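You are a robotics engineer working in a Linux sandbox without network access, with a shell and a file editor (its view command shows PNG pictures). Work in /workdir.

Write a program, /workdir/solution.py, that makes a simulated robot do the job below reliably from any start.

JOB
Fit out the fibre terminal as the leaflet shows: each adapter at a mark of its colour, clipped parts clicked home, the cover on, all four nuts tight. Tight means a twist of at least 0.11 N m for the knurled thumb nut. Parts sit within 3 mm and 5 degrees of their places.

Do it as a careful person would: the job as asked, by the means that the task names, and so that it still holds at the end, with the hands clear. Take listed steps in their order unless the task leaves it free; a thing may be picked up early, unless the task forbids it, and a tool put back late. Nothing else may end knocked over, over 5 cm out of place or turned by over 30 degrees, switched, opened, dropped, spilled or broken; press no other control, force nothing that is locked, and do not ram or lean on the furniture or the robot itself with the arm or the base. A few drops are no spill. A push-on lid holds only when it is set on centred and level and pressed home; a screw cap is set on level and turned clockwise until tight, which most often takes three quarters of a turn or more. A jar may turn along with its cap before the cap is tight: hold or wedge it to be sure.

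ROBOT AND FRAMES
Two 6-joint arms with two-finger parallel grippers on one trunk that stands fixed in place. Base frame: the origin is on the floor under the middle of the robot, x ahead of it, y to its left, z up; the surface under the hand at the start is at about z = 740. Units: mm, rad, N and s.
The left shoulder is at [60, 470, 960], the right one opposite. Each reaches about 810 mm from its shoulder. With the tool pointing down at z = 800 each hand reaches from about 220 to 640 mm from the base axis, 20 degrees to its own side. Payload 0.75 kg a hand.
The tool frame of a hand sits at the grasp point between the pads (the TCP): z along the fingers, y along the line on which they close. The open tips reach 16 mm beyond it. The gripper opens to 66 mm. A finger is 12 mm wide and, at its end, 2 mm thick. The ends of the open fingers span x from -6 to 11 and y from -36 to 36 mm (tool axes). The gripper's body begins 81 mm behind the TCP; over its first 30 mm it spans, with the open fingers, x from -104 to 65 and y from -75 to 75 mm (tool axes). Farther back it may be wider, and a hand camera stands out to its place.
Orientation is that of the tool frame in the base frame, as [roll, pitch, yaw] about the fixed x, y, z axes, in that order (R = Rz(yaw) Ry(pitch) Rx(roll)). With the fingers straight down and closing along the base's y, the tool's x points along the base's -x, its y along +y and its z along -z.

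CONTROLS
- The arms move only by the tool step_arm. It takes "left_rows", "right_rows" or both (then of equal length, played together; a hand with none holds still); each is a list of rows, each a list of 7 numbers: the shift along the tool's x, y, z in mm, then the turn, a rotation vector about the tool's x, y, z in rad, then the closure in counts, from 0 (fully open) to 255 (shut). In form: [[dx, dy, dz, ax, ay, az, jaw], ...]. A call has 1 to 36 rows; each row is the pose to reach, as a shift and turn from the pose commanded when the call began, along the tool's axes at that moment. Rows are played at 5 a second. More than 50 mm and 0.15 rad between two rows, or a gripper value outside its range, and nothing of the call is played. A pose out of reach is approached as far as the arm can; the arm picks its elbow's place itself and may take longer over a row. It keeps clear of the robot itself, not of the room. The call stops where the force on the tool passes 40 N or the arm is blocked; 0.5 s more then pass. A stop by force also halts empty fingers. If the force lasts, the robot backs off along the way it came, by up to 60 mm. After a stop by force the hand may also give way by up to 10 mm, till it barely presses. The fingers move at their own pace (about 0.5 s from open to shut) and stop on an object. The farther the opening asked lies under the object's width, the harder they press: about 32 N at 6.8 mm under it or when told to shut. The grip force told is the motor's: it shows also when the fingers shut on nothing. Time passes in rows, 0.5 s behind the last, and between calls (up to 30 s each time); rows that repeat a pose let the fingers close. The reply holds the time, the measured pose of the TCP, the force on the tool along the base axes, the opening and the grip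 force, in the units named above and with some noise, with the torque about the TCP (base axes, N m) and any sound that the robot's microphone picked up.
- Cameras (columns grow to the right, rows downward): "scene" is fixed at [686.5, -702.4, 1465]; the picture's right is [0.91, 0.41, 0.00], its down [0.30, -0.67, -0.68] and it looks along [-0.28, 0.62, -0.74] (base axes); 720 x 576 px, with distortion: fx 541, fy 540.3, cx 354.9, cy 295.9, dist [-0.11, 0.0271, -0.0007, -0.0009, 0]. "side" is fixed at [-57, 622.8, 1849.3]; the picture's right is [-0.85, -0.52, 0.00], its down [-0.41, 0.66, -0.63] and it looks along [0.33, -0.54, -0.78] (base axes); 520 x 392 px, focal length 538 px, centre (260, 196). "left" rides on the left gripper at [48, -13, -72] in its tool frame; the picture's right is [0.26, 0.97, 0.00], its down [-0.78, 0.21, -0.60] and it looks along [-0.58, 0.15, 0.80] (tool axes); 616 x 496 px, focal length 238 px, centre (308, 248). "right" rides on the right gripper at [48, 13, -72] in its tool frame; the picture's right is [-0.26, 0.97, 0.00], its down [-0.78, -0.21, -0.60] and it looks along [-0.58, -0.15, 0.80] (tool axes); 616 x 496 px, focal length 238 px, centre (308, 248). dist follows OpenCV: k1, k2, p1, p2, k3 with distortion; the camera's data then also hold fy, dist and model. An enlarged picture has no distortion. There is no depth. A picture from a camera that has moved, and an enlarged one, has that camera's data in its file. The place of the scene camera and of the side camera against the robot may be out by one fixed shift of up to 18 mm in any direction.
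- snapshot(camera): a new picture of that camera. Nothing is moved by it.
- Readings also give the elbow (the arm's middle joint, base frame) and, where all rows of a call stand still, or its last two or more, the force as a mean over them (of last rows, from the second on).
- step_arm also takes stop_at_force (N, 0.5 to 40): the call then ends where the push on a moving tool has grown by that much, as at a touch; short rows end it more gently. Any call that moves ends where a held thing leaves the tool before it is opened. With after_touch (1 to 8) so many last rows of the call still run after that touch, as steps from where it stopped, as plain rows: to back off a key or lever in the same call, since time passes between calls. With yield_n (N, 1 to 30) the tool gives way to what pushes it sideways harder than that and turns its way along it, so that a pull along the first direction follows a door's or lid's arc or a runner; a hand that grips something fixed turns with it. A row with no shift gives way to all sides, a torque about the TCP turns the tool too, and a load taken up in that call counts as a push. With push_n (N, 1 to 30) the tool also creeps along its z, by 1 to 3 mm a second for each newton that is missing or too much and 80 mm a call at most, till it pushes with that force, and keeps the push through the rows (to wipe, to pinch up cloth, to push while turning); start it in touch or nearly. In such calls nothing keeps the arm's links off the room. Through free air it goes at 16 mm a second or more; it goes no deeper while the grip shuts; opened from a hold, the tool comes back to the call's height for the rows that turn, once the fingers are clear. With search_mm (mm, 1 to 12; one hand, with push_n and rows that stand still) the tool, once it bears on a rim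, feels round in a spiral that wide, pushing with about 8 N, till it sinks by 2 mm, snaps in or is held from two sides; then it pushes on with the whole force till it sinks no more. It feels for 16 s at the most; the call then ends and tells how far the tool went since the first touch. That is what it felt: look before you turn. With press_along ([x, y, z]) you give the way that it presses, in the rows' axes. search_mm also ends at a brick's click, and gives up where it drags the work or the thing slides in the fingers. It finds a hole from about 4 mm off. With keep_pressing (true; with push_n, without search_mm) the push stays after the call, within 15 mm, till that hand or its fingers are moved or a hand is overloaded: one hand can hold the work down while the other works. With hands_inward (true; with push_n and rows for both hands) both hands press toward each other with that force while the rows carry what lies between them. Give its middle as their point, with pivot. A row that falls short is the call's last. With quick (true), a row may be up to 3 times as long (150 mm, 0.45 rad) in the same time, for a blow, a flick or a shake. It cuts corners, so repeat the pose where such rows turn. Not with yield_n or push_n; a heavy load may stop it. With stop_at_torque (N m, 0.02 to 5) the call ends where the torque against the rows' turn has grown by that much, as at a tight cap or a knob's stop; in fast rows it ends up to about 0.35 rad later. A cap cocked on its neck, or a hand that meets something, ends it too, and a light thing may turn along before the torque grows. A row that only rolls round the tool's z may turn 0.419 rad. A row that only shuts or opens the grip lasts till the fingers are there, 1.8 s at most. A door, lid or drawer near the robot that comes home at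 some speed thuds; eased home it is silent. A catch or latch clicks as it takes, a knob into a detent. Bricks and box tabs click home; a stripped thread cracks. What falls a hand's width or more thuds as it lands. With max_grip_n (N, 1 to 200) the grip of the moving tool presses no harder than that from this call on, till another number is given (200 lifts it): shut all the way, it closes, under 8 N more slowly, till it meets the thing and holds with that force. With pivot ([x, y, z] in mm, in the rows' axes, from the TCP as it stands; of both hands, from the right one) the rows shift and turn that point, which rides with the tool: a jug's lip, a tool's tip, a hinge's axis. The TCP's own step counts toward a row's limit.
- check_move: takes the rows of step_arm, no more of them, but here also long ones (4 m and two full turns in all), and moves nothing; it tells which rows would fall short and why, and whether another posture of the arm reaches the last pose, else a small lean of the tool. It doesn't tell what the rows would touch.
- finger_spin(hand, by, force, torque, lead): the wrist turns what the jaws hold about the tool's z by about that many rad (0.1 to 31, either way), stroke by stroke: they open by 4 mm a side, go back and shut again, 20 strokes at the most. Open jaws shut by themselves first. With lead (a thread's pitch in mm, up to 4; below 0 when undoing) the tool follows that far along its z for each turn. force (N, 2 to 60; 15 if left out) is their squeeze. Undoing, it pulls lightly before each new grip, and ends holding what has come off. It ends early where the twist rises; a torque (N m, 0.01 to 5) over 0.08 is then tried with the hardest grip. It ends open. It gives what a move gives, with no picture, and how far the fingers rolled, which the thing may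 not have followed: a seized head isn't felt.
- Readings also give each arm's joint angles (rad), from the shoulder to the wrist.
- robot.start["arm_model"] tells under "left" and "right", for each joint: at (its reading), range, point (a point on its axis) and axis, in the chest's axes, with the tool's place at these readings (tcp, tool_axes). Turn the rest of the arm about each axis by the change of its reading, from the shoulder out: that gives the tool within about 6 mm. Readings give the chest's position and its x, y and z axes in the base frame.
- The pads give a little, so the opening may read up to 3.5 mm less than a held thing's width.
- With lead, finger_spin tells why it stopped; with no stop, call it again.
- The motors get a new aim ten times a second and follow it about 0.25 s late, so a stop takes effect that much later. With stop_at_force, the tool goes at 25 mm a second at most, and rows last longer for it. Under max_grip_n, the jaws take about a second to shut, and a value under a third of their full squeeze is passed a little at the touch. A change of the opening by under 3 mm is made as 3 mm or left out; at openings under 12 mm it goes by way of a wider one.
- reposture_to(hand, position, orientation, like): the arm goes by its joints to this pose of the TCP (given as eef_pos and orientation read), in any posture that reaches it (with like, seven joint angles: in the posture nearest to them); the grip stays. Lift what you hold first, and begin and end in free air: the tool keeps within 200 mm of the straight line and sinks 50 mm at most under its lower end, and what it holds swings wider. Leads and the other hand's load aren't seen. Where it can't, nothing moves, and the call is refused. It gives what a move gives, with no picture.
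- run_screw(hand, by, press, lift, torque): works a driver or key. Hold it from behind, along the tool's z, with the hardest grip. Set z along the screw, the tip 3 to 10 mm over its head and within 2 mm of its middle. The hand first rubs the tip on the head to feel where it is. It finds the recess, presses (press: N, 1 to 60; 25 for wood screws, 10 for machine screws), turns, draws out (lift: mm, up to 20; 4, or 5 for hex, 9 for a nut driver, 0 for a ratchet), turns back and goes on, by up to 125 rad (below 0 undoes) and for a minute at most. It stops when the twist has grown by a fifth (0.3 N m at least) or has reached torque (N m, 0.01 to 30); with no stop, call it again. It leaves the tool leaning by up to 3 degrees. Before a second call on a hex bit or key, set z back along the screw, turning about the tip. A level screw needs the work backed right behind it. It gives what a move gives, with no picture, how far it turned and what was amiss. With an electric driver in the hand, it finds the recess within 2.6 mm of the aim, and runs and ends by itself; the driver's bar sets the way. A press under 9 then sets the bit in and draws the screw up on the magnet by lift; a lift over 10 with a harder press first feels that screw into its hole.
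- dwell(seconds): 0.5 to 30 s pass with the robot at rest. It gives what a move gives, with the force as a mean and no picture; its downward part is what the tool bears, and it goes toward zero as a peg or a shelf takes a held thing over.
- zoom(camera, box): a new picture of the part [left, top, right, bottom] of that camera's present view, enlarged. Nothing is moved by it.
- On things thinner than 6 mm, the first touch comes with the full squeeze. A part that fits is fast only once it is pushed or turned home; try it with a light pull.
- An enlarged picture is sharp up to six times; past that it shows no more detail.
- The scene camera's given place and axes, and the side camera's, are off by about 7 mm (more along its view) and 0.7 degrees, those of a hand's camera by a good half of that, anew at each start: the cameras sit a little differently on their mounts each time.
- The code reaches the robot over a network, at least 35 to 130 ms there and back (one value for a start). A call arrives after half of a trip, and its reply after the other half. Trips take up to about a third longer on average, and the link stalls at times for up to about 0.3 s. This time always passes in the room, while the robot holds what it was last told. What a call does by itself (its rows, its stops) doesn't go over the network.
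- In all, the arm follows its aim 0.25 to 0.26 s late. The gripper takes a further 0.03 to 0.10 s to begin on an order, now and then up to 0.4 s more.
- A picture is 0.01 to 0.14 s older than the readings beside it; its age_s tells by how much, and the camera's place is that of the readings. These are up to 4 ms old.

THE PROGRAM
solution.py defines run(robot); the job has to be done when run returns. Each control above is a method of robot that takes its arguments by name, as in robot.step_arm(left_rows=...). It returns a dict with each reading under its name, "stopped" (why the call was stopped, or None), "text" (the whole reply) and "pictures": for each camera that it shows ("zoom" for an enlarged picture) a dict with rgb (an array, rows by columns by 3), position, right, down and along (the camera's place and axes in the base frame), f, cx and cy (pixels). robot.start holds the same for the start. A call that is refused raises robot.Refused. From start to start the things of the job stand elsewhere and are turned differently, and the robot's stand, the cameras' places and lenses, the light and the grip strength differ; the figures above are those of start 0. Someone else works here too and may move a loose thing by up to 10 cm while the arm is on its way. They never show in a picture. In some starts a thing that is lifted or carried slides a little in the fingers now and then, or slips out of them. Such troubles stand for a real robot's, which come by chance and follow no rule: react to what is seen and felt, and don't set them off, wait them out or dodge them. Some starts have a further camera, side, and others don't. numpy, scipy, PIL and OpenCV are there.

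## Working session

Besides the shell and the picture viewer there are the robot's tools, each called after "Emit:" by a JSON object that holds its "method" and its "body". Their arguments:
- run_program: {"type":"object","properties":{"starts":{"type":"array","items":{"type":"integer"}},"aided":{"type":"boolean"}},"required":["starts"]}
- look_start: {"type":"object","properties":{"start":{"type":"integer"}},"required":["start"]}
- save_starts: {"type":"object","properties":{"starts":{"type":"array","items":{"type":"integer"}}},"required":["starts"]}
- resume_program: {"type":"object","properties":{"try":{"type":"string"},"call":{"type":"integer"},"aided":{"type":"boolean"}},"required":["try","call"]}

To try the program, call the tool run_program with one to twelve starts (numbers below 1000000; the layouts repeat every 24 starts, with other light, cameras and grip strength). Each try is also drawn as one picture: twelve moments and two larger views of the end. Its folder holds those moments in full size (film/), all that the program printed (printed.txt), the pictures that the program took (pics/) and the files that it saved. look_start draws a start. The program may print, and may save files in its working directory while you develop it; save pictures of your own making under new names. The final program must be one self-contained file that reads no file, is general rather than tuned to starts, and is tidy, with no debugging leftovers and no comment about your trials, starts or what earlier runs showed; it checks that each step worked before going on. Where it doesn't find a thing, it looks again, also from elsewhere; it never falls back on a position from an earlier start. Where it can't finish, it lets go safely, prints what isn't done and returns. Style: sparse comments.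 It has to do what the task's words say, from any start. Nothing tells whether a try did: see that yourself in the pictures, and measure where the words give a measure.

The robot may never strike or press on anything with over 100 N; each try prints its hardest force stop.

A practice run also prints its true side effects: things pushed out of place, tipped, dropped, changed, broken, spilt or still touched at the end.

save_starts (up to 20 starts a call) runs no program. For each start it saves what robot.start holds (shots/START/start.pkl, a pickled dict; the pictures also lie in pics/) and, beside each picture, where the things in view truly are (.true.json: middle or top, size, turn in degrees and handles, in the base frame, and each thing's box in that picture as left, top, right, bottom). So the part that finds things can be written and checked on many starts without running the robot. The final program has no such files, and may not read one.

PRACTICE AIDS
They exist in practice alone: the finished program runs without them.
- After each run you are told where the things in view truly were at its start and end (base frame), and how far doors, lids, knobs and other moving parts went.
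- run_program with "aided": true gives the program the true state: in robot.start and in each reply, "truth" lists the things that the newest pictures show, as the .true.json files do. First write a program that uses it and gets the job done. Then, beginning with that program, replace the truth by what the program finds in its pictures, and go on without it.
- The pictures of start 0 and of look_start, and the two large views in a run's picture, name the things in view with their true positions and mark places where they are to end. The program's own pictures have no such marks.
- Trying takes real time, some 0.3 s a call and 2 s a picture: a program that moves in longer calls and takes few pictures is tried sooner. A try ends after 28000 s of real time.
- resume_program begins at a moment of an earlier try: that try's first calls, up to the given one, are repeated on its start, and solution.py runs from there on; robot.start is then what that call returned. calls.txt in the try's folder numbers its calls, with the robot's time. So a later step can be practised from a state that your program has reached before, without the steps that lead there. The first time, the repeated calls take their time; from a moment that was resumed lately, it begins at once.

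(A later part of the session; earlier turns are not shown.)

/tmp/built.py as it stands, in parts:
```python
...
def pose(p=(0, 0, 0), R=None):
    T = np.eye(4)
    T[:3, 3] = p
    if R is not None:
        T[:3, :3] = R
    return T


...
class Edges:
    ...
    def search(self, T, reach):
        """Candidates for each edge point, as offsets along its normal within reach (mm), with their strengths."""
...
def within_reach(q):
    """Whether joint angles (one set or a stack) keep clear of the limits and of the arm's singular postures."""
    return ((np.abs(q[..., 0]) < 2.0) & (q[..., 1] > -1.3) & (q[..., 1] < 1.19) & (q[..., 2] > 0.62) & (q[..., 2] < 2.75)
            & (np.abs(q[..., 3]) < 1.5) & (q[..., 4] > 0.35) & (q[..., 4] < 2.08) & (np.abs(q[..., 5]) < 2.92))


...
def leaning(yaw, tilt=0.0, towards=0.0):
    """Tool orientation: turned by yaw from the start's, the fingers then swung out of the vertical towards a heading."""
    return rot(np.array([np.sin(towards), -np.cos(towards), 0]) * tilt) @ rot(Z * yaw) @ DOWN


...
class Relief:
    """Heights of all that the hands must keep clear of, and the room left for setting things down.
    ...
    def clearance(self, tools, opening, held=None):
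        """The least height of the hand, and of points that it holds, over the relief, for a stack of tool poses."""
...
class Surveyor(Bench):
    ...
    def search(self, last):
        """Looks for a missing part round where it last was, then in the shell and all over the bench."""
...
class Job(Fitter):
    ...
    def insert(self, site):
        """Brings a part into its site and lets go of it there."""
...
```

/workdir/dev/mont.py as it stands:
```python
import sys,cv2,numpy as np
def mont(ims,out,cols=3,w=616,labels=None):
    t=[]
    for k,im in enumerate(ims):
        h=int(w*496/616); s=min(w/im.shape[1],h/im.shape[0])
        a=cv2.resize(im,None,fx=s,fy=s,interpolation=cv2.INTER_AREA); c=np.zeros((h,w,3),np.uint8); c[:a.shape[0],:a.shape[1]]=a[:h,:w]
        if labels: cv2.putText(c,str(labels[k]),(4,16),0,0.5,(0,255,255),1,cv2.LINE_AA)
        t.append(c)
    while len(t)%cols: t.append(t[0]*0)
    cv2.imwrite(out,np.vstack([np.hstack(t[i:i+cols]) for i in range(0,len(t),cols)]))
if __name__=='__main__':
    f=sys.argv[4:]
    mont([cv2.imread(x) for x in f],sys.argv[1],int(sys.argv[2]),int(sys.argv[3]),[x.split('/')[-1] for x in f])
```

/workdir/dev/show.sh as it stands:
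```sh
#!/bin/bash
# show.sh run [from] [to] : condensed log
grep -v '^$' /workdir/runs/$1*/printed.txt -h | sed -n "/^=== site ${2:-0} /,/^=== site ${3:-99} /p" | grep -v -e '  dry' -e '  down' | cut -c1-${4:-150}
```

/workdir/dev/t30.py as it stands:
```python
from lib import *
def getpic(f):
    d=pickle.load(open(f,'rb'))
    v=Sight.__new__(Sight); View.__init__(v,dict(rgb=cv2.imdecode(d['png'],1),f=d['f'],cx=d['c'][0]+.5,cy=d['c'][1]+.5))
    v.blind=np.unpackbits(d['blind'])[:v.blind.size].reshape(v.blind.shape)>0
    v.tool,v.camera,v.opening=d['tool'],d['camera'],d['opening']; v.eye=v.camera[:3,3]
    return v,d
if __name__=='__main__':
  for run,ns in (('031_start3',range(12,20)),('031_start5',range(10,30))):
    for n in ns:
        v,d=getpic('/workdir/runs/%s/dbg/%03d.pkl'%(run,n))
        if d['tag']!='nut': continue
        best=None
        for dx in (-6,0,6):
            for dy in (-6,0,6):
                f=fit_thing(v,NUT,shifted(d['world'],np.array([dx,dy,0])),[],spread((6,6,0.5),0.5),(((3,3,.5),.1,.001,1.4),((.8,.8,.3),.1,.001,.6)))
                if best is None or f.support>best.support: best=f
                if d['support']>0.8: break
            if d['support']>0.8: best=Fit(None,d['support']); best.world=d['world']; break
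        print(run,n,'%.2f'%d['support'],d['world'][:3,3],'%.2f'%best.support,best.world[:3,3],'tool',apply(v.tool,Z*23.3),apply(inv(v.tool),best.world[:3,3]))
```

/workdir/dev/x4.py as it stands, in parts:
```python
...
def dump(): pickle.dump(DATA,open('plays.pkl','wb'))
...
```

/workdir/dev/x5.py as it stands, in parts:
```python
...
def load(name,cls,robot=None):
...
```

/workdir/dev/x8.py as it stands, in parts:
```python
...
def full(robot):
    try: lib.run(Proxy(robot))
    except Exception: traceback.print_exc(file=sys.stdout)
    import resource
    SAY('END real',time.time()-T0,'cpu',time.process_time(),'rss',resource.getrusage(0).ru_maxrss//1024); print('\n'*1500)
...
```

View /tmp/m.png

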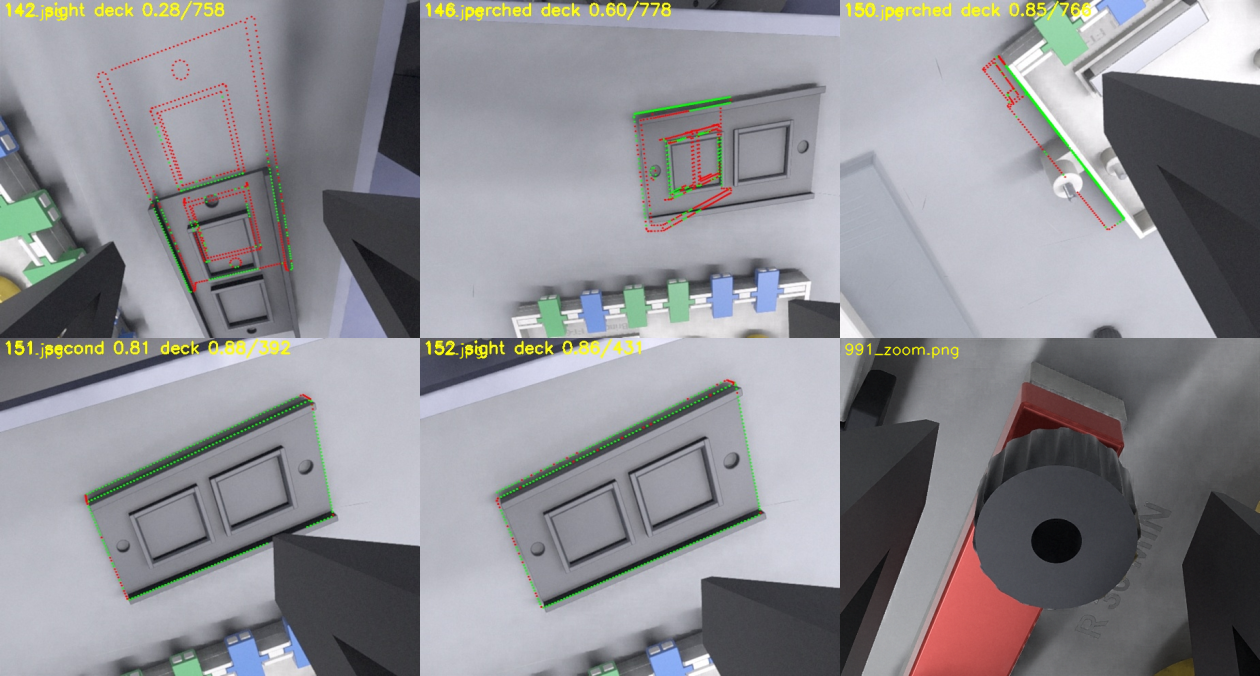

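```bash
cd /workdir && cat > dev/x12.py <<'E'
from x5 import *
import re
def run(robot):
    out=[]
    for name in ('right','left'):
        arm=Arm(robot,name); s=1 if name=='left' else -1
        T0=pose((330,s*150,900),DOWN)
        if name=='left':
            robot.reposture_to(hand='right',position=[300,-540,990],orientation=[PI,0,PI])
        else:
            robot.reposture_to(hand='left',position=[300,540,990],orientation=[PI,0,PI])
        r=robot.reposture_to(hand=name,position=T0[:3,3].tolist(),orientation=[PI,0,PI],like=np.insert(arm.chain.ik(T0)*arm.chain.sign,2,0).tolist())
        rng=np.random.default_rng(s+1); n=0
        while n<(420 if name=='right' else 200):
            R=leaning(rng.uniform(-PI,PI),rng.choice([0,0,rng.uniform(0,0.8)]),rng.uniform(-PI,PI))
            x,y=rng.uniform(190,310),s*rng.uniform(-90,400)
            zs=np.arange(850,743,-3.0)
            Ts=[pose((x,y,z),R) for z in zs]
            q=arm.chain.ik(np.array(Ts))
            if not within_reach(q).all(): continue
            rows=[gap(T0,T).tolist()+[0] for T in Ts]
            try: t=robot.check_move(**{name+'_rows':rows})['text']
            except robot.Refused as e: t='REF '+str(e)
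            if n<8: print(t)
            out.append((name,x,y,R,zs,t)); n+=1
    pickle.dump(out,open('probe.pkl','wb'))
    print('\n'*10)
E
cat > solution.py <<'E'
import sys; sys.path.insert(0,'/workdir/dev')
from x12 import run
E
```

```text
(no output)
```

Emit:
{"method": "run_program", "body": {"starts": [0], "aided": true}}

```text
start 0: the program ran to its end; ended at 71 s after 624 calls; force stops 0; side effects: none; picture: runs/039_start0/film.png
truly, at the start (base frame, mm): terminal shell middle [413.0, -148.0, 764.0], turned 92.0 degrees; cable clamp middle [357.0, 32.0, 744.0], turned -169.0 degrees; splice deck middle [433.0, 234.0, 745.0], turned 56.0 degrees; clear terminal cover middle [435.0, -397.0, 757.0], turned 4.0 degrees; blue adapter middle [275.0, 25.0, 745.0], turned -67.0 degrees; blue adapter middle [223.0, -159.0, 745.0], turned -90.0 degrees; green adapter middle [267.0, -47.0, 745.0], turned 66.0 degrees; green adapter middle [285.0, -247.0, 745.0], turned -165.0 degrees; blue adapter middle [226.0, -246.0, 745.0], turned 3.0 degrees; green adapter middle [227.0, -101.0, 745.0], turned 157.0 degrees; cable grommet middle [232.0, -333.0, 746.0], turned 157.0 degrees; cable grommet middle [271.0, -169.0, 746.0], turned -168.0 degrees; fibre spool middle [388.0, 103.0, 748.0], turned 22.0 degrees; fibre spool middle [342.0, 238.0, 748.0], turned 108.0 degrees; splitter module middle [551.0, 204.0, 746.0], turned -90.0 degrees; knurled thumb nut middle [530.0, 38.0, 747.0], turned 30.0 degrees
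truly, at the end (base frame, mm): terminal shell middle [413.0, -148.0, 764.0], turned 92.0 degrees; cable clamp middle [357.0, 32.0, 744.0], turned -169.0 degrees; splice deck middle [433.0, 234.0, 745.0], turned 56.0 degrees; clear terminal cover middle [435.0, -397.0, 757.0], turned 4.0 degrees; blue adapter middle [275.0, 25.0, 745.0], turned -67.0 degrees; blue adapter middle [223.0, -159.0, 745.0], turned -90.0 degrees; green adapter middle [267.0, -47.0, 745.0], turned 66.0 degrees; green adapter middle [285.0, -247.0, 745.0], turned -165.0 degrees; blue adapter middle [226.0, -246.0, 745.0], turned 3.0 degrees; green adapter middle [227.0, -101.0, 745.0], turned 157.0 degrees; cable grommet middle [232.0, -333.0, 746.0], turned 157.0 degrees; cable grommet middle [271.0, -169.0, 746.0], turned -168.0 degrees; fibre spool middle [388.0, 103.0, 748.0], turned 22.0 degrees; fibre spool middle [342.0, 238.0, 748.0], turned 108.0 degrees; splitter module middle [551.0, 204.0, 746.0], turned -90.0 degrees; knurled thumb nut middle [530.0, 38.0, 747.0], turned 30.0 degrees
every row is in reach
every row is in reach
right hand would fall short: row 1, 2, 3, 4, 5, 6, 7, 8, 9, 10, 11, 12, 13, 14, 15, 16, 17, 18, 19, 20, 21, 22, 23, 24, 25, 26, 27, 28, 29, 30, 31, 32, 33, 34, 35, 36 (row 1: the arm would meet the robot's body; short by 4.0 mm and 0.0 rad; no clear posture reaches the last pose from here)
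every row is in reach
right hand would fall short: row 19, 20, 21, 22, 23, 24, 25, 26, 27, 28, 29, 30, 31, 32, 33, 34, 35, 36 (row 19: the arm would meet the robot's body; short by 5.0 mm and 0.0 rad; no clear posture reaches the last pose from here; it does with the tool turned by [-0.105, 0.244, 0.0] rad about the base axes)
every row is in reach
every row is in reach
right hand would fall short: row 1, 2, 3, 4, 5, 6, 7, 8, 9, 10, 11, 12, 13, 14, 15, 16, 17, 18, 19, 20, 21, 22, 23, 24, 25, 26, 27, 28, 29, 30, 31, 32, 33, 34, 35, 36 (row 1: the arm would meet the robot's body; short by 10.0 mm and 0.105 rad; no clear posture reaches the last pose from here)
every row is in reach
every row is in reach
left hand would fall short: row 19, 20, 21, 22, 23, 24, 25, 26, 27, 28, 29, 30, 31, 32, 33, 34, 35, 36 (row 19: the arm would meet the robot's body; short by 3.0 mm and 0.0 rad; no clear posture reaches the last pose from here; it does with the tool turned by [-0.105, 0.244, -0.052] rad about the base axes)
every row is in reach
every row is in reach
left hand would fall short: row 1, 2, 3, 4, 5, 6, 7, 8, 9, 10, 11, 12, 13, 14, 15, 16, 17, 18, 19, 20, 21, 22, 23, 24, 25, 26, 27, 28, 29, 30, 31, 32, 33, 34, 35, 36 (row 1: the arm would meet the robot's body; short by 17.0 mm and 0.087 rad; no clear posture reaches the last pose from here)
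every row is in reach
left hand would fall short: row 1, 2, 3, 4, 5, 6, 7, 8, 9, 10, 11, 12, 13, 14, 15, 16, 17, 18, 19, 20, 21, 22, 23, 24, 25, 26, 27, 28, 29, 30, 31, 32, 33, 34, 35, 36 (row 1: joint 6 at its end (1 is at the shoulder); short by 71.0 mm and 1.047 rad; no clear posture reaches the last pose from here; it does with the tool turned by [-0.157, 0.209, 0.0] rad about the base axes)
```

```bash
cd /workdir/dev && cat > t46.py <<'E'
from lib import *
import re
D=pickle.load(open('/workdir/runs/039_start0/probe.pkl','rb'))
rows=[]
for name,x,y,R,zs,t in D:
    if 'every row' in t: k=36
    elif "robot's body" in t: k=int(re.search(r'row (\d+)',t).group(1))-1
    else: continue
    rows.append((name,x,y,R,k))
print(len(rows),np.bincount([r[4] for r in rows]))
zs=np.arange(850,743,-3.0)
ground=np.full(MAP_SIZE[::-1],TABLE-100,np.float32)
def test(px,pt):
    ground[:]=TABLE-100; ground[:px]=pt
    rel=Relief(ground,np.zeros(ground.shape,np.uint8),[])
    out=[]
    for name,x,y,R,k in rows:
        c=rel.clearance(np.array([pose((x,y,z),R) for z in zs]),66)
        out.append((k,np.r_[c<0.3,True].argmax()))
    return np.array(out)
if __name__=='__main__':
  for px,pt in ((172,836),(172,846),(180,836),(180,846),(186,852),(190,856)):
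    o=test(px,pt); bad=o[:,1]>o[:,0]
    print(px,pt,'unsafe',bad.sum(),'worst rows',(o[:,1]-o[:,0]).max(),'needlessly barred at z=757',((o[:,0]>31)&(o[:,1]<=31)).sum(),'of',(o[:,0]>31).sum(),'unsafe at 757',((o[:,0]<=31)&(o[:,1]>31)).sum())
  o=test(172,836)
  for (name,x,y,R,k),(a,b) in zip(rows,o):
    if b>a+1: print(name,round(x),round(y),'toolx',R[:,0],'z',R[:,2],a,b)
E
python3 t46.py | head -90
```

```text
533 [ 51   4   7   5   8  11   7   8   5   6   1   5   5   6   5   4   5   1   6   3   6   7   4   4   3   2   0   1   1   8   6   5   5   4   3   0 321]
172 836 unsafe 120 worst rows 28 needlessly barred at z=757 56 of 333 unsafe at 757 1
172 846 unsafe 51 worst rows 28 needlessly barred at z=757 62 of 333 unsafe at 757 1
180 836 unsafe 4 worst rows 2 needlessly barred at z=757 98 of 333 unsafe at 757 0
180 846 unsafe 0 worst rows 0 needlessly barred at z=757 108 of 333 unsafe at 757 0
186 852 unsafe 0 worst rows 0 needlessly barred at z=757 142 of 333 unsafe at 757 0
190 856 unsafe 0 worst rows 0 needlessly barred at z=757 155 of 333 unsafe at 757 0
right 193 29 toolx [-0.97 -0.26  0.  ] z [ 0.  0. -1.] 0 4
right 237 24 toolx [-0.39 -0.92  0.  ] z [ 0.  0. -1.] 18 22
right 198 -79 toolx [ 0.9  -0.43 -0.05] z [-0.03  0.04 -1.  ] 4 6
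right 199 -155 toolx [-0.88 -0.47  0.  ] z [ 0.  0. -1.] 0 3
right 212 -382 toolx [ 0.33 -0.93 -0.16] z [-0.38  0.03 -0.92] 5 14
right 237 54 toolx [-0.27  0.96  0.  ] z [ 0.  0. -1.] 18 22
right 224 -3 toolx [-0.85 -0.53  0.  ] z [ 0.  0. -1.] 18 22
right 234 -72 toolx [-0.47  0.88  0.  ] z [ 0.  0. -1.] 16 22
right 199 -180 toolx [-0.99  0.01  0.15] z [-0.12 -0.59 -0.79] 7 12
right 199 -172 toolx [ 0.79 -0.61 -0.02] z [-0.1  -0.09 -0.99] 2 5
right 206 49 toolx [-0.87 -0.49  0.  ] z [ 0.  0. -1.] 4 9
right 212 -116 toolx [-0.85 -0.52  0.08] z [-0.09 -0.   -1.  ] 11 16
right 212 -65 toolx [ 0.72 -0.7   0.  ] z [ 0.  0. -1.] 7 9
right 225 -106 toolx [ 0.77 -0.64  0.  ] z [ 0.  0. -1.] 15 18
right 206 -89 toolx [ 0.98 -0.18  0.  ] z [ 0.  0. -1.] 16 22
right 193 -236 toolx [-0.77  0.34  0.54] z [-0.63 -0.28 -0.72] 8 36
right 217 -132 toolx [ 0.77 -0.64  0.  ] z [ 0.  0. -1.] 11 14
right 211 -283 toolx [-0.74 -0.67 -0.03] z [ 0.16 -0.14 -0.98] 2 5
right 209 -83 toolx [-0.77 -0.64  0.  ] z [ 0.  0. -1.] 4 6
right 229 -190 toolx [-0.38 -0.92  0.  ] z [ 0.  0. -1.] 12 18
right 208 44 toolx [-0.94 -0.33  0.1 ] z [-0.13  0.07 -0.99] 19 24
right 226 -160 toolx [-0.84 -0.54  0.  ] z [ 0.  0. -1.] 19 24
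right 234 -207 toolx [-0.75  0.67  0.  ] z [ 0.  0. -1.] 21 24
right 211 -145 toolx [ 0.41 -0.91  0.  ] z [ 0.  0. -1.] 2 4
right 194 -154 toolx [-0.96 -0.28  0.  ] z [ 0.  0. -1.] 0 4
right 210 47 toolx [-0.49  0.87  0.  ] z [ 0.  0. -1.] 0 3
right 241 -233 toolx [-0.13  0.99  0.01] z [ 0.03  0.02 -1.  ] 22 30
right 213 -252 toolx [ 0.47 -0.88  0.  ] z [ 0.  0. -1.] 4 6
right 193 -28 toolx [ 1.   -0.02  0.  ] z [ 0.  0. -1.] 13 18
right 219 47 toolx [-0.26  0.91 -0.33] z [ 0.25 -0.27 -0.93] 3 5
right 218 5 toolx [-0.8   0.61  0.  ] z [ 0.  0. -1.] 11 14
right 222 21 toolx [-0.68  0.73  0.  ] z [ 0.  0. -1.] 11 14
right 213 -96 toolx [-0.89  0.42  0.16] z [-0.08  0.21 -0.97] 12 19
right 197 -67 toolx [-0.89  0.15 -0.42] z [ 0.4  -0.15 -0.9 ] 6 8
right 226 -265 toolx [-0.87 -0.49  0.  ] z [ 0.  0. -1.] 20 24
right 199 -243 toolx [ 0.99 -0.1   0.  ] z [ 0.  0. -1.] 14 18
right 207 -25 toolx [ 0.55 -0.81  0.17] z [-0.19 -0.33 -0.93] 5 7
right 214 -203 toolx [-0.76  0.65  0.  ] z [ 0.  0. -1.] 7 11
right 204 74 toolx [-0.82  0.15 -0.55] z [ 0.55 -0.04 -0.83] 7 9
right 219 -263 toolx [-0.46  0.89  0.  ] z [ 0.  0. -1.] 6 9
right 205 -93 toolx [ 0.98 -0.19  0.  ] z [ 0.  0. -1.] 15 22
right 225 -199 toolx [-0.59 -0.8   0.  ] z [ 0.  0. -1.] 11 14
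right 228 -79 toolx [-0.6  0.8  0. ] z [ 0.  0. -1.] 14 18
right 203 -37 toolx [ 0.76 -0.64  0.  ] z [ 0.  0. -1.] 1 4
right 220 -55 toolx [-0.15  0.89  0.42] z [-0.13  0.4  -0.91] 8 14
right 217 4 toolx [ 0.54 -0.82 -0.18] z [-0.04  0.19 -0.98] 7 11
right 211 2 toolx [-0.4  -0.92  0.  ] z [ 0.  0. -1.] 0 3
right 212 -6 toolx [-0.29  0.96  0.  ] z [ 0.  0. -1.] 0 4
right 214 -193 toolx [-0.34  0.94  0.06] z [-0.36 -0.07 -0.93] 5 17
right 237 62 toolx [ 0.64 -0.77  0.  ] z [ 0.  0. -1.] 20 22
right 216 -265 toolx [-0.7  -0.72  0.  ] z [ 0.  0. -1.] 7 11
right 212 -255 toolx [-0.98  0.21  0.  ] z [ 0.  0. -1.] 20 24
right 200 -392 toolx [ 0.81 -0.49 -0.32] z [-0.28  0.16 -0.95] 1 7
right 235 71 toolx [-0.59  0.8   0.  ] z [ 0.  0. -1.] 19 22
right 238 73 toolx [ 0.64 -0.77  0.  ] z [ 0.  0. -1.] 22 31
right 210 -221 toolx [-0.93 -0.36  0.  ] z [ 0.  0. -1.] 13 18
right 205 24 toolx [-0.92 -0.4   0.  ] z [ 0.  0. -1.] 7 11
right 235 -180 toolx [-0.25  0.97  0.  ] z [ 0.  0. -1.] 16 22
right 201 -61 toolx [-0.82  0.35 -0.46] z [ 0.24 -0.52 -0.82] 6 8
right 221 -169 toolx [-0.62  0.78  0.  ] z [ 0.  0. -1.] 9 14
right 206 -122 toolx [ 0.67 -0.74  0.  ] z [ 0.  0. -1.] 1 4
right 200 -242 toolx [ 0.99 -0.15  0.  ] z [ 0.  0. -1.] 13 18
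right 215 -201 toolx [-0.75 -0.66 -0.1 ] z [-0.24  0.4  -0.88] 18 22
right 199 -235 toolx [ 0.99 -0.16  0.  ] z [ 0.  0. -1.] 12 18
right 224 2 toolx [ 0.45 -0.88  0.15] z [ 0.22 -0.06 -0.97] 6 8
right 220 -240 toolx [ 0.6 -0.8  0. ] z [ 0.  0. -1.] 9 11
right 220 75 toolx [ 0.96 -0.29  0.  ] z [ 0.  0. -1.] 24 31
right 225 44 toolx [ 0.89 -0.46  0.  ] z [ 0.  0. -1.] 21 31
right 218 50 toolx [-0.58  0.79  0.18] z [-0.18  0.09 -0.98] 9 17
right 241 -181 toolx [-0.36 -0.93  0.  ] z [ 0.  0. -1.] 21 31
right 212 -230 toolx [ 0.83 -0.56  0.  ] z [ 0.  0. -1.] 9 11
right 198 -48 toolx [0.99 0.   0.15] z [ 0.15 -0.13 -0.98] 12 14
right 214 -73 toolx [ 0.47 -0.88  0.  ] z [ 0.  0. -1.] 4 6
right 231 -97 toolx [ 0.59 -0.81  0.  ] z [ 0.  0. -1.] 16 18
right 228 13 toolx [ 0.6 -0.8  0. ] z [ 0.  0. -1.] 14 18
right 214 71 toolx [-0.76  0.66  0.  ] z [ 0.  0. -1.] 7 11
right 202 -155 toolx [-0.98 -0.19  0.  ] z [ 0.  0. -1.] 13 22
right 241 12 toolx [ 0.24 -0.97  0.09] z [ 0.1  -0.07 -0.99] 16 19
right 196 2 toolx [-0.97  0.24  0.  ] z [ 0.  0. -1.] 3 9
right 215 -269 toolx [-0.98  0.19  0.  ] z [ 0.  0. -1.] 22 24
right 213 -59 toolx [ 0.97 -0.24  0.  ] z [ 0.  0. -1.] 20 31
right 205 -153 toolx [-0.9  -0.44  0.  ] z [ 0.  0. -1.] 6 11
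right 201 38 toolx [ 0.87 -0.5   0.  ] z [ 0.  0. -1.] 4 6
```

```bash
cd /workdir/dev && cat > t47.py <<'E'
from t46 import *
F=FINGERS+np.sign(FINGERS[:,1:2])*Y*33
def dist(H,px,pt):
    out=[]
    for name,x,y,R,k in rows:
        P=H@R.T+(x,y,0)
        out.append(np.hypot(np.maximum(P[None,:,0]-px,0),np.maximum(P[None,:,2]+zs[:,None]-pt,0)).min(1))
    return np.array(out)
K=np.array([r[4] for r in rows]); bar=np.arange(36)[None]>=K[:,None]
low=np.arange(36)>=26
def rep(tag,d):
    for m in (4,6,8,10,12,15,18,22):
        print(tag,m,'unsafe',(bar&(d>m)).sum(),'needless',(~bar&(d<=m)).sum(),'| low: unsafe',(bar&(d>m))[:,low].sum(),'needless',(~bar&(d<=m))[:,low].sum(),'of',(~bar)[:,low].sum())
rep('all',dist(np.vstack([F,BODY]),165,833))
rep('body',dist(BODY,165,833))
B2=BODY[BODY[:,0]>-40]
rep('nobulge',dist(np.vstack([F,B2]),165,833))
# where is the corner in tool frame at the boundary
import matplotlib
E
python3 t47.py 2>&1 | head -40
```

```text
533 [ 51   4   7   5   8  11   7   8   5   6   1   5   5   6   5   4   5   1   6   3   6   7   4   4   3   2   0   1   1   8   6   5   5   4   3   0 321]
all 4 unsafe 1040 needless 214 | low: unsafe 204 needless 156 of 3368
all 6 unsafe 754 needless 281 | low: unsafe 130 needless 201 of 3368
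all 8 unsafe 448 needless 366 | low: unsafe 61 needless 256 of 3368
all 10 unsafe 172 needless 448 | low: unsafe 14 needless 298 of 3368
all 12 unsafe 37 needless 617 | low: unsafe 13 needless 370 of 3368
all 15 unsafe 1 needless 1074 | low: unsafe 0 needless 514 of 3368
all 18 unsafe 0 needless 1539 | low: unsafe 0 needless 682 of 3368
all 22 unsafe 0 needless 2304 | low: unsafe 0 needless 957 of 3368
body 4 unsafe 3447 needless 210 | low: unsafe 579 needless 156 of 3368
body 6 unsafe 3262 needless 272 | low: unsafe 473 needless 201 of 3368
body 8 unsafe 3073 needless 354 | low: unsafe 360 needless 256 of 3368
body 10 unsafe 3017 needless 423 | low: unsafe 333 needless 298 of 3368
body 12 unsafe 2864 needless 536 | low: unsafe 266 needless 370 of 3368
body 15 unsafe 2673 needless 729 | low: unsafe 174 needless 504 of 3368
body 18 unsafe 2486 needless 958 | low: unsafe 97 needless 671 of 3368
body 22 unsafe 2296 needless 1340 | low: unsafe 36 needless 924 of 3368
nobulge 4 unsafe 1138 needless 87 | low: unsafe 269 needless 57 of 3368
nobulge 6 unsafe 853 needless 123 | low: unsafe 196 needless 74 of 3368
nobulge 8 unsafe 539 needless 176 | low: unsafe 125 needless 102 of 3368
nobulge 10 unsafe 270 needless 231 | low: unsafe 86 needless 127 of 3368
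nobulge 12 unsafe 135 needless 362 | low: unsafe 81 needless 168 of 3368
nobulge 15 unsafe 85 needless 792 | low: unsafe 57 needless 289 of 3368
nobulge 18 unsafe 68 needless 1230 | low: unsafe 46 needless 442 of 3368
nobulge 22 unsafe 55 needless 1932 | low: unsafe 37 needless 669 of 3368
Traceback (most recent call last):
  File "/workdir/dev/t47.py", line 19, in <module>
    import matplotlib
ModuleNotFoundError: No module named 'matplotlib'
```

```bash
cd /workdir/dev && for f in t34.py t35.py t43.py t45.py truth.py; do echo "## $f"; head -50 $f; done; grep -l "route" t*.py
```

```text
## t34.py
from t14 import *
def job_of(s,rng):
    r=Rob(); r.start=pickle.load(open(f'/workdir/shots/{s}/start.pkl','rb'))
    b=Job(r); parts=parts_of(truth(s),rng); parts.sort(key=lambda p:p.kind is not shell_kind)
    b.ground,b.usable=ground_of(parts); b.shell,b.loose=parts[0],parts[1:]; b.sites=leaflet_steps([blue_adapter]*6)
    return b
if __name__=='__main__':
    b=job_of(1,np.random.default_rng(0))
    sp=[p for p in b.loose if p.kind is splitter][0]
    sp.T=splitter.resting(rot(Z*0.1)@ON_SIDE[0],477.5,-109)
    print(apply(inv(b.W),sp.middle))
    sites=b.sites
    for goal,bl in shell_places(b.arms,b.W,sites,b.loose,b.usable)[:12]:
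        print(goal[:2,3],np.degrees(heading(goal[:,0])).round(),[p.kind.name for p in bl],all(fitters(b.arms,x,goal,(1.1,)) for x in sites),b.shell_grip(goal) is not None)
## t35.py
from lib import *
from truth import truth
import re
def views(run,upto=9999):
    d='/workdir/runs/%s/'%run; s=int(run.split('start')[1])
    class R: pass
    r=R(); r.start=pickle.load(open(f'/workdir/shots/{s}/start.pkl','rb')); arms=[Arm(r,'right'),Arm(r,'left')]
    L=[l for l in open(d+'printed.txt') if l.startswith('[(array')][-1]
    v=np.array([float(x) for x in re.findall(r'-?\d+\.\d*',L)]).reshape(2,2,6)
    for a,x in zip(arms,v): a.offset=rad(x[0]); a.mount=nudge(a.told_mount,x[1]/[1,1,1,57,57,57])
    for f in sorted(glob.glob(d+'pics/*_zoom.png'),key=lambda f:int(f.split('/')[-1].split('_')[0])):
        n=int(f.split('/')[-1].split('_')[0])
        if n>upto: break
        p=json.load(open(f[:-3]+'json')); p['rgb']=cv2.imread(f)[:,:,::-1]
        C=camera_pose(p); best=None
        for a in arms:
            q=a.chain.ik(C@inv(a.told_mount)); k=norm(q/rad(0.1)-np.round(q/rad(0.1)))
            if within_reach(q) or best is None: 
                e=abs(C[1,3]-a.chain.shoulder[1])
                if best is None or e<best[0]: best=(e,a)
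        arm=[a for a in arms if a.name==p.get('camera',p.get('of'))] or [best[1]]
        arm[0].opening=66; yield n,Sight(arm[0],p),p
if __name__=='__main__':
    ims=[]
    for n,v,p in views('032_start1',121):
        uv=v.pixels(np.array([323,228,746.]))
        if v.shows(uv):
            scale=v.f/norm(v.eye-[323,228,746]); m=patches(v,scale)
            fits=spot(v,splitter,rests_of(splitter,False),m[STEEL],scale,lambda P:np.ones(len(P),bool),[])
            print(n,uv,[(round(f.support,2),f.world[:2,3].round()) for f in fits])
            ims+=[v.rgb[:,:,::-1],np.dstack([m[STEEL][0]*255,m[STEEL][1]*255,m[STEEL][1]*0])]
    print({k:x for k,x in p.items() if k!='rgb'})
    cv2.imwrite('/tmp/m.png',np.vstack([np.hstack(ims[k:k+2]) for k in range(0,len(ims),2)]))
## t43.py
from t41 import *
from t30 import getpic
def asview(d):
    v=Sight.__new__(Sight); View.__init__(v,dict(rgb=cv2.imdecode(d['png'],1),f=d['f'],cx=d['c'][0]+.5,cy=d['c'][1]+.5))
    v.blind=np.unpackbits(d['blind'])[:v.blind.size].reshape(v.blind.shape)>0
    v.tool,v.camera,v.opening=d['tool'],d['camera'],d['opening']; v.eye=v.camera[:3,3]
    return v
def grooves(view,T):
    up=(apply(inv(T),view.eye)[2]>7.5)
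    x,y=np.meshgrid(np.linspace(-4.5,4.5,19),np.arange(-50,51)/10)
    uv=view.pixels(apply(T,np.stack([x,y,0*x+15*up],-1)))
    light=np.median(view.sample(uv).mean(2),1)[:,None].astype(np.float32)
    dips=cv2.morphologyEx(light,cv2.MORPH_BLACKHAT,np.ones((23,1)))
    e=unit(apply(inv(T),view.eye)-[0,0,15*up])
    return dips[12:-12].sum()/10,abs(e[2]),view.shows(uv).mean(),up,view.f/norm(view.eye-T[:3,3])
if __name__=='__main__':
  for run,ok,h,s in labelled('grommet'):
    print(run,ok,np.array(grooves(asview(s),s['world'])),np.array(grooves(asview(h),h['world']))[:3],'%.2f'%s['support'])
  ims=[]
  for d in sorted(glob.glob('/workdir/runs/035*/')):
    for f in sorted(glob.glob(d+'dbg/*.pkl')):
        p=pickle.load(open(f,'rb'))
        if p['tag']=='sight grommet' and abs(p['world'][2,2])<0.5:
            g=grooves(asview(p),p['world']); c=crop(p,grommet,15,170).copy(); cv2.putText(c,'%.2f %.2f %d'%(g[0],g[1],g[3]),(2,14),0,0.5,(0,0,255),2); ims.append(c)
  ims+=[ims[0]*0]*(-len(ims)%8)
  cv2.imwrite('/tmp/m.png',np.vstack([np.hstack(ims[k:k+8]) for k in range(0,len(ims),8)]))
## t45.py
import re,glob,collections,pickle,numpy as np
F=collections.defaultdict(list); S=collections.defaultdict(list)
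for d in sorted(glob.glob('/workdir/runs/03[025]*/')):
    for l in open(d+'printed.txt'):
        if l.startswith('=== site'): break
        m=re.match(r'found (.*?) ([\d.]+) ',l)
        if m: F[m[1]].append(float(m[2]))
for d in sorted(glob.glob('/workdir/runs/03[25]*/')):
    for f in glob.glob(d+'dbg/*.pkl'):
        p=pickle.load(open(f,'rb')); S[p['tag']].append(p['support'])
for k,v in F.items(): print(k,len(v),np.percentile(v,[0,10,50,90]).round(2))
for k,v in S.items():
    if not k.startswith('second'): print(k,len(v),np.percentile(v,[0,10,25,50,90]).round(2))
## truth.py
import json,glob,numpy as np
def truth(s):
    out={}
    for f in sorted(glob.glob(f'/workdir/shots/{s}/pics/*.true.json')):
        d=json.load(open(f)); d=d if isinstance(d,list) else d.get('things',d)
        for t in d: out[json.dumps([t.get('name'),t['centre']])]=t
    return list(out.values())
if __name__=='__main__':
    for t in truth(1): print(t)
t14.py
t33.py
```

```bash
cd /workdir/dev && cat t14.py t33.py sub.py; dev=1; cd ..; dev/show.sh 038_start17 2 3 200 | grep -v -e '   F ' | head -90
```

```text
from lib import *
from truth import truth
import time
class Rob: pass
def arms_of(s):
    r=Rob(); r.start=pickle.load(open(f'/workdir/shots/{s}/start.pkl','rb')); return [Arm(r,'right'),Arm(r,'left')]
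KN={'terminal shell':shell_kind,'cable clamp':clamp,'splice deck':deck,'clear terminal cover':cover,'blue adapter':blue_adapter,'green adapter':green_adapter,'cable grommet':grommet,'fibre spool':spool,'splitter module':splitter,'knurled thumb nut':nut}
def parts_of(tr,rng):
    return [Part(KN[t['name']],KN[t['name']].resting(rot(Z*rad(t['yaw']))@(ON_SIDE[rng.integers(2)] if t['tilt']>45 else np.eye(3)),*t['centre'][:2])) for t in tr]
def ground_of(parts):
    g=np.full(MAP_SIZE[::-1],TABLE,np.float32); g[:PLATFORM_X]=PLATFORM_TOP
    P=np.vstack([apply(p.T,p.kind.hull) for p in parts]); u=np.zeros(g.shape,np.uint8); cv2.fillConvexPoly(u,cv2.convexHull(cells(P).copy()),1)
    foot=int(max(p.middle[0] for p in parts if p.kind is not cover)+30); foot=max(foot,int(parts[0].T[0,3]+190))
    g[foot:]=np.minimum(TABLE+1.73*np.arange(len(g)-foot),1010)[:,None]
    return g,cv2.dilate(u,disc(8))
if __name__=='__main__':
  for s in map(int,sys.argv[1:]):
    arms=arms_of(s); parts=parts_of(truth(s),np.random.default_rng(s)); parts.sort(key=lambda p:p.kind is not shell_kind); g,u=ground_of(parts); out=[]; t0=time.time()
    for p in parts[1:]:
        pl=Planner(arms,lambda T:Relief(g,u,[o for o in parts if o is not p]+([] if T is None else [Part(p.kind,T)])),p.kind)
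        for d in range(5):
            r=pl.route(p.T,arms[:1],d)
            if r is not None: break
        if r!=[]: out.append(p.kind.name[:6]+':'+('NONE' if r is None else '+'.join('%s%d(%.1f)'%(m.arm.name[0],np.degrees(m.grip.tilt),m.cost) for m in r)))
    print(s,'%.0fs'%(time.time()-t0),' '.join(out),flush=True)
from x5 import *
from t30 import getpic
b=load('/workdir/runs/032_start12/s02.pkl',Job)
v,d=getpic('/workdir/runs/032_start12/dbg/024.pkl')
part=[p for p in b.loose if p.kind is splitter][0]
part.T=levelled(splitter,d['world'])
print(part.T)
for flip in (0,1):
    T=part.T if not flip else splitter.resting(part.T[:3,:3]@rot(X*PI),*part.middle[:2])
    site=b.sites[2]; takers=fitters(b.arms,site,b.W)
    r=b.planner(part).route(T,takers,1)
    if r:
        m=r[0]; print(m.arm.name,np.degrees(m.grip.tilt),m.T[:2,3],m.arm.chain.ik(m.grip.tools),m.arm.chain.ik(m.release),m.arm.offset)
        for h in (0,30,60): print(m.arm.chain.ik(shifted(m.grip.tools,Z*h)),m.arm.chain.ik(shifted(m.release,Z*h)))
s=pickle.load(open(glob.glob('/workdir/shots/*/start.pkl')[0],'rb'))
print(s['arm_model']['right']['range'], b.arms[0].chain.sign)
def sub(f,a,b,n=1):
    f='/workdir/src/'+f if not f.startswith('/') else f
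    s=open(f).read(); assert s.count(a)>=1,(f,a); assert n==0 or s.count(a)==n,(f,a,s.count(a)); open(f,'w').write(s.replace(a,b))
=== site 2 splitter call 175 t 438.50 real 434.88 cpu 81.74 rss 295
carry splitter 2 -45.00 [318.94   3.27]
pick splitter left miss [ 1.17 -0.96  0.27] z 0.88 change [ 1.72 -0.    0.08]
  opening 14.00 14.10
  let go 25.00 25.10 [2.28 2.72 3.08 3.37 3.59]
carry splitter 1 30.00 [ 320. -256.]
Trying again: the splitter is not where it should be
  at call 192
  tumbled splitter 0.46 [ 330.97 -100.86  757.56] [-0.19  0.35  0.92] True 0.97 -26.64 0.08
  tumbled splitter 0.00 [317.76 -21.76 729.96] [-0.3   0.95  0.12] True 1.00 -24.95 0.50
  tumbled splitter 0.39 [ 363.24 -159.32  760.84] [0.45 0.87 0.21] True 1.00 -13.04 0.06
  tumbled splitter 0.95 [319.83 -17.75 747.68] [-0.04  0.99  0.12] True 1.00 -0.21 0.00
found splitter 0.89 [319.83 -17.75 747.68] [-0.04  0.99  0.12]
pick splitter left miss [0.43 1.38 0.11] z 0.00 change [ 0.51 -1.48 -0.22]
  opening 13.90 14.10
  let go 39.90 39.90 [9.22 9.22 9.22 9.22 9.22]
carry splitter 1 30.00 [272.   8.]
Trying again: the splitter is not where it should be
  at call 215
  second look splitter 0.78 0.82 [289.96  77.6  747.05]
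found splitter 0.81 [290.11  76.77 747.05] [-0. -0.  1.]
Trying again: the fingers did not get round the splitter
  at call 228
found blue adapter 0.95 [279.65 104.3  745.  ] [0. 0. 1.]
pick splitter right miss [ 1.58 -0.21  0.92] z 1.11 change [-0.02 -0.34  0.  ]
  opening 10.90 12.00
  shell 0.91 594 [-0.11  0.28  0.28 -0.08 -0.03 -0.02]
  held 0.79 0.85 [ 0.03 -0.92  0.46  0.22 -0.03 -1.44] [ 0.14 -0.44  0.59 -2.44 -0.27 -0.82]
  tap [-0.12  1.01  4.82] entry 5.80 [-6.4 -4.3  5.8] []
  tap2 [-0.05  1.16  4.57]
  shell 0.89 613 [-0.03 -0.24 -0.12  0.    0.02 -0.  ]
  held 0.75 0.76 [ 0.11  0.41  0.24  0.29 -0.04  0.72] [-0.55  1.84 -3.16  2.29 -0.85 -1.74]
  tap [0.48 0.11 1.91] entry 5.80 [-4.  -2.8  4.3] []
   rock [0.37 0.29 1.76] [ 0.4  2.  18.4] []
  shell 0.91 583 [-0.01 -0.17  0.11  0.09 -0.02 -0.12]
  held 0.78 0.76 [ 0.04  0.28  0.48  0.85  0.12 -1.95] [ 0.27  0.31  0.93  1.19 -0.25 -1.98]
  tap [-0.49  3.14  7.03] entry 5.80 [-3.3 -2.6  8. ] []
  tap2 [-0.5   3.2   6.93]
  shell 0.89 611 [-0.16 -0.29 -0.21 -0.   -0.01  0.01]
  held 0.68 0.68 [ 0.06  0.73 -0.21  1.05 -0.39 -0.76] [-0.03  0.89 -0.41  1.69 -0.27 -0.62]
  tap [-0.64  1.47  6.63] entry 5.80 [-3.3 -2.2 10.7] []
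  tap2 [-0.73  1.54  6.52]
  shell 0.88 617 [ 0.19  0.19 -0.07 -0.04 -0.02  0.02]
  held 0.75 0.74 [-0.07  0.66 -0.11  0.9   0.06  1.16] [-0.07  0.34 -0.17  1.38  0.08  0.21]
  tap [0.14 0.91 6.42] entry 5.80 [-1.8 -1.4  8.7] []
  tap2 [0.11 0.8  6.45]
   rock [ 0.43 -1.2   4.18] [1.7 2.9 9.8] []
   rock [ 0.24 -1.31  2.69] [-0.1  0.3 21.3] []
Trying again: the splitter does not click, so it is upside down
  at call 307
  let go 18.90 18.90 [-3.04 -3.04 -3.05 -3.05 -0.75]
first 0.93 553
carry splitter 2 -43.00 [ 316.48 -273.55]
pick splitter right miss [ 0.09 -0.96  0.55] z 1.44 change [-0.33  1.18 -0.  ]
  opening 54.90 56.00
  let go 66.00 65.90 [3.05 3.05 3.05 3.05 3.05]
carry splitter 1 30.00 [ 320. -280.]
pick splitter right miss [-0.49  0.54  0.33] z -0.13 change [ 1.05  0.   -1.66]
  opening 54.90 56.00
  let go 66.00 65.90 [4.23 4.23 4.23 4.23 4.23]
pick splitter right miss [-2.02  0.62 -0.27] z -0.35 change [1.36 1.06 0.  ]
  opening 10.90 12.00
  shell 0.90 627 [-0.85  0.21 -0.62  0.21 -0.03 -0.04]
  held 0.72 0.74 [ 0.56 -0.51  0.02 -0.37 -0.29 -1.64] [ 0.52 -0.87  0.6  -2.07 -0.69 -1.59]
  tap [-0.33  0.45  5.41] entry 5.80 [-3.4 -2.3  8.4] []
  tap2 [-0.31 -0.3   3.89]
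  [364 step_arm] ['heard: snap']
  let go 36.90 37.00 [6.33 6.34 6.35 6.35 6.36]
  shell 0.84 928 [ 0.44 -0.18 -0.2  -0.08  0.04 -0.01]
=== site 3 blue adapter call 367 t 843.80 real 761.67 cpu 111.60 rss 295
```

```bash
cd /workdir && sed -n 975,1012p runs/038_start24/calls.txt | cut -c1-120; python3 - <<'E'
import pickle,glob
for f in sorted(glob.glob('/workdir/runs/038_start24/dbg/*.pkl')):
    d=pickle.load(open(f,'rb'))
    if 'cover' in d['tag']: print(f[-7:],d['tag'],round(d['support'],2),d['world'][:3,3].round(1).tolist(),d['camera'][:3,3].round())
E
```

```text
975 1880.1 s snapshot
976 1881.5 s step_arm
977 1886.0 s step_arm
978 1886.0 s zoom
979 1888.2 s step_arm
980 1890.2 s step_arm
981 1892.0 s step_arm
982 1893.4 s step_arm
983 1894.8 s step_arm
984 1899.2 s step_arm
985 1900.1 s reposture_to
986 1901.7 s step_arm
987 1903.3 s step_arm
988 1906.1 s step_arm
989 1906.2 s zoom
990 1907.2 s zoom
991 1907.8 s zoom
992 1911.5 s step_arm
993 1911.6 s zoom
994 1915.3 s step_arm
995 1915.4 s zoom
996 1919.0 s step_arm
997 1919.1 s zoom
998 1922.8 s step_arm
999 1922.8 s zoom
1000 1924.3 s zoom
1001 1927.1 s step_arm
1002 1927.2 s zoom
1003 1928.5 s zoom
1004 1931.3 s step_arm
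1005 1931.4 s zoom
1006 1934.8 s step_arm
1007 1934.9 s zoom
1008 1938.6 s step_arm
1009 1938.7 s zoom
1010 1942.3 s step_arm
1011 1942.3 s zoom
1012 1946.3 s step_arm
130.pkl sight cover 0.96 [433.0, -400.6, 738.1] [ 392. -390.  895.]
131.pkl perched cover 0.5 [365.0, -124.0, 725.6] [ 390. -237. 1037.]
132.pkl perched cover 0.39 [427.6, -192.2, 769.1] [ 390. -237. 1037.]
133.pkl perched cover 0.5 [366.1, -153.6, 760.0] [ 391. -149. 1039.]
134.pkl perched cover 0.53 [405.7, -130.8, 731.2] [ 359. -156. 1035.]
135.pkl second 0.47 cover 0.47 [658.8, -200.9, 739.9] [ 434. -178. 1094.]
136.pkl second 0.57 cover 0.46 [341.7, -496.6, 740.0] [ 203. -537. 1106.]
137.pkl perched cover 0.38 [425.0, -164.7, 759.8] [ 359. -158. 1038.]
138.pkl perched cover 0.33 [414.1, -186.5, 717.6] [ 359. -158. 1038.]
139.pkl perched cover 0.44 [403.6, -108.2, 764.1] [ 365.  -50. 1038.]
140.pkl perched cover 0.83 [335.0, -90.8, 770.8] [ 366. -139. 1036.]
141.pkl second 0.64 cover 0.51 [659.0, -201.3, 740.1] [ 439. -168. 1095.]
142.pkl second 0.48 cover 0.6 [331.4, 258.5, 739.2] [ 326.  250. 1106.]
143.pkl second 0.52 cover 0.46 [345.4, -496.0, 739.8] [ 205. -537. 1107.]
144.pkl perched cover 0.34 [409.9, -193.9, 771.9] [ 360. -157. 1038.]
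145.pkl perched cover 0.4 [423.9, -154.8, 770.1] [ 360. -157. 1038.]
146.pkl perched cover 0.53 [411.5, -140.8, 745.9] [ 365.  -50. 1037.]
147.pkl second 0.65 cover 0.5 [659.4, -201.1, 739.9] [ 440. -168. 1096.]
148.pkl second 0.47 cover 0.63 [330.9, 258.5, 739.4] [ 327.  249. 1106.]
149.pkl second 0.57 cover 0.5 [317.1, 258.8, 739.6] [ 202.  248. 1106.]
150.pkl perched cover 0.41 [424.3, -173.7, 749.9] [ 358. -157. 1038.]
151.pkl perched cover 0.0 [340.1, -187.2, 701.8] [ 358. -157. 1038.]
152.pkl perched cover 0.28 [404.1, -184.1, 734.8] [ 358. -157. 1038.]
153.pkl perched cover 0.2 [418.2, -112.3, 723.2] [ 365.  -50. 1038.]
154.pkl perched cover 0.84 [335.2, -92.6, 771.5] [ 366. -139. 1038.]
155.pkl second 0.51 cover 0.47 [659.0, -201.3, 740.1] [ 442. -170. 1096.]
156.pkl second 0.51 cover 0.63 [337.0, 258.5, 739.3] [ 326.  249. 1108.]
157.pkl second 0.55 cover 0.48 [317.1, 258.9, 739.4] [ 203.  249. 1107.]
158.pkl perched cover 0.4 [392.7, -175.7, 751.0] [ 358. -158. 1038.]
159.pkl perched cover 0.31 [383.4, -169.4, 770.0] [ 358. -158. 1038.]
160.pkl perched cover 0.46 [371.9, -79.2, 763.0] [ 364. -140. 1037.]
161.pkl second 0.48 cover 0.63 [325.3, 258.6, 739.3] [ 324.  250. 1107.]
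162.pkl second 0.48 cover 0.52 [492.4, -516.0, 739.7] [ 495. -549. 1107.]
163.pkl second 0.49 cover 0.57 [261.7, -496.4, 739.5] [ 204. -537. 1107.]
164.pkl second 0.48 cover 0.37 [669.7, 258.5, 739.9] [ 426.  281. 1093.]
165.pkl second 0.57 cover 0.5 [317.0, 258.9, 739.5] [ 201.  249. 1107.]
166.pkl perched cover 0.29 [414.6, -169.6, 751.7] [ 358. -158. 1038.]
167.pkl perched cover 0.32 [409.9, -191.4, 740.7] [ 358. -158. 1038.]
168.pkl second 0.46 cover 0.49 [662.6, -222.1, 739.7] [ 518. -253. 1094.]
169.pkl second 0.54 cover 0.48 [317.1, 258.7, 739.7] [ 202.  248. 1107.]
170.pkl perched cover 0.34 [412.0, -175.6, 741.2] [ 357. -158. 1038.]
171.pkl perched cover 0.26 [392.1, -193.2, 755.0] [ 357. -158. 1038.]
172.pkl second 0.59 cover 0.47 [659.0, -201.3, 740.3] [ 441. -168. 1096.]
173.pkl second 0.51 cover 0.42 [660.1, -202.5, 740.2] [ 491. -216. 1061.]
174.pkl second 0.48 cover 0.45 [489.4, -515.5, 739.7] [ 495. -548. 1107.]
175.pkl second 0.56 cover 0.49 [317.1, 258.8, 739.6] [ 202.  249. 1108.]
176.pkl perched cover 0.3 [412.3, -174.7, 738.9] [ 358. -159. 1039.]
177.pkl perched cover 0.34 [399.5, -188.2, 764.6] [ 358. -159. 1039.]
178.pkl perched cover 0.53 [409.3, -125.5, 749.0] [ 364. -229. 1037.]
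179.pkl perched cover 0.47 [417.8, -96.6, 776.4] [ 364. -139. 1037.]
180.pkl second 0.47 cover 0.58 [326.4, 258.4, 739.2] [ 325.  250. 1107.]
181.pkl second 0.46 cover 0.48 [492.3, -516.5, 739.8] [ 495. -549. 1107.]
182.pkl second 0.49 cover 0.44 [362.5, -496.0, 739.9] [ 205. -536. 1105.]
183.pkl second 0.47 cover 0.43 [662.6, 258.7, 739.9] [ 427.  280. 1094.]
184.pkl second 0.55 cover 0.49 [317.3, 258.9, 739.7] [ 201.  248. 1108.]
185.pkl perched cover 0.28 [410.0, -175.3, 741.4] [ 359. -157. 1038.]
186.pkl perched cover 0.27 [406.8, -185.5, 731.9] [ 359. -157. 1038.]
187.pkl second 0.61 cover 0.47 [659.3, -201.2, 740.1] [ 442. -169. 1096.]
188.pkl second 0.50 cover 0.44 [658.5, -211.0, 740.1] [ 491. -216. 1061.]
189.pkl second 0.54 cover 0.47 [317.1, 258.9, 739.8] [ 201.  248. 1109.]
190.pkl perched cover 0.3 [405.5, -174.9, 754.6] [ 358. -157. 1038.]
191.pkl perched cover 0.31 [408.1, -192.1, 744.1] [ 358. -157. 1038.]
192.pkl perched cover 0.18 [424.3, -108.5, 720.4] [ 365.  -49. 1039.]
193.pkl perched cover 0.77 [338.1, -101.7, 807.0] [ 365. -139. 1037.]
194.pkl second 0.51 cover 0.62 [328.7, 258.5, 739.2] [ 325.  249. 1108.]
195.pkl second 0.55 cover 0.51 [316.8, 258.6, 739.4] [ 201.  248. 1108.]
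196.pkl perched cover 0.35 [392.0, -170.4, 760.7] [ 359. -158. 1039.]
197.pkl perched cover 0.36 [410.0, -189.6, 733.4] [ 359. -158. 1039.]
198.pkl second 0.48 cover 0.5 [662.8, -222.0, 739.8] [ 520. -255. 1094.]
199.pkl second 0.52 cover 0.45 [660.3, -200.6, 740.1] [ 491. -216. 1062.]
200.pkl second 0.49 cover 0.42 [351.1, -495.8, 739.9] [ 205. -536. 1106.]
201.pkl second 0.56 cover 0.48 [317.1, 258.9, 739.4] [ 201.  249. 1108.]
202.pkl perched cover 0.4 [398.3, -179.6, 735.6] [ 360. -158. 1038.]
203.pkl perched cover 0.34 [397.0, -187.2, 772.9] [ 360. -158. 1038.]
204.pkl perched cover 0.55 [406.3, -127.5, 758.2] [ 366. -229. 1037.]
205.pkl perched cover 0.36 [383.9, -145.2, 794.7] [ 365.  -50. 1038.]
206.pkl second 0.62 cover 0.46 [659.2, -200.9, 740.0] [ 441. -171. 1099.]
207.pkl second 0.49 cover 0.62 [332.4, 258.3, 739.4] [ 324.  249. 1109.]
208.pkl second 0.54 cover 0.48 [317.2, 259.0, 739.6] [ 201.  249. 1109.]
```

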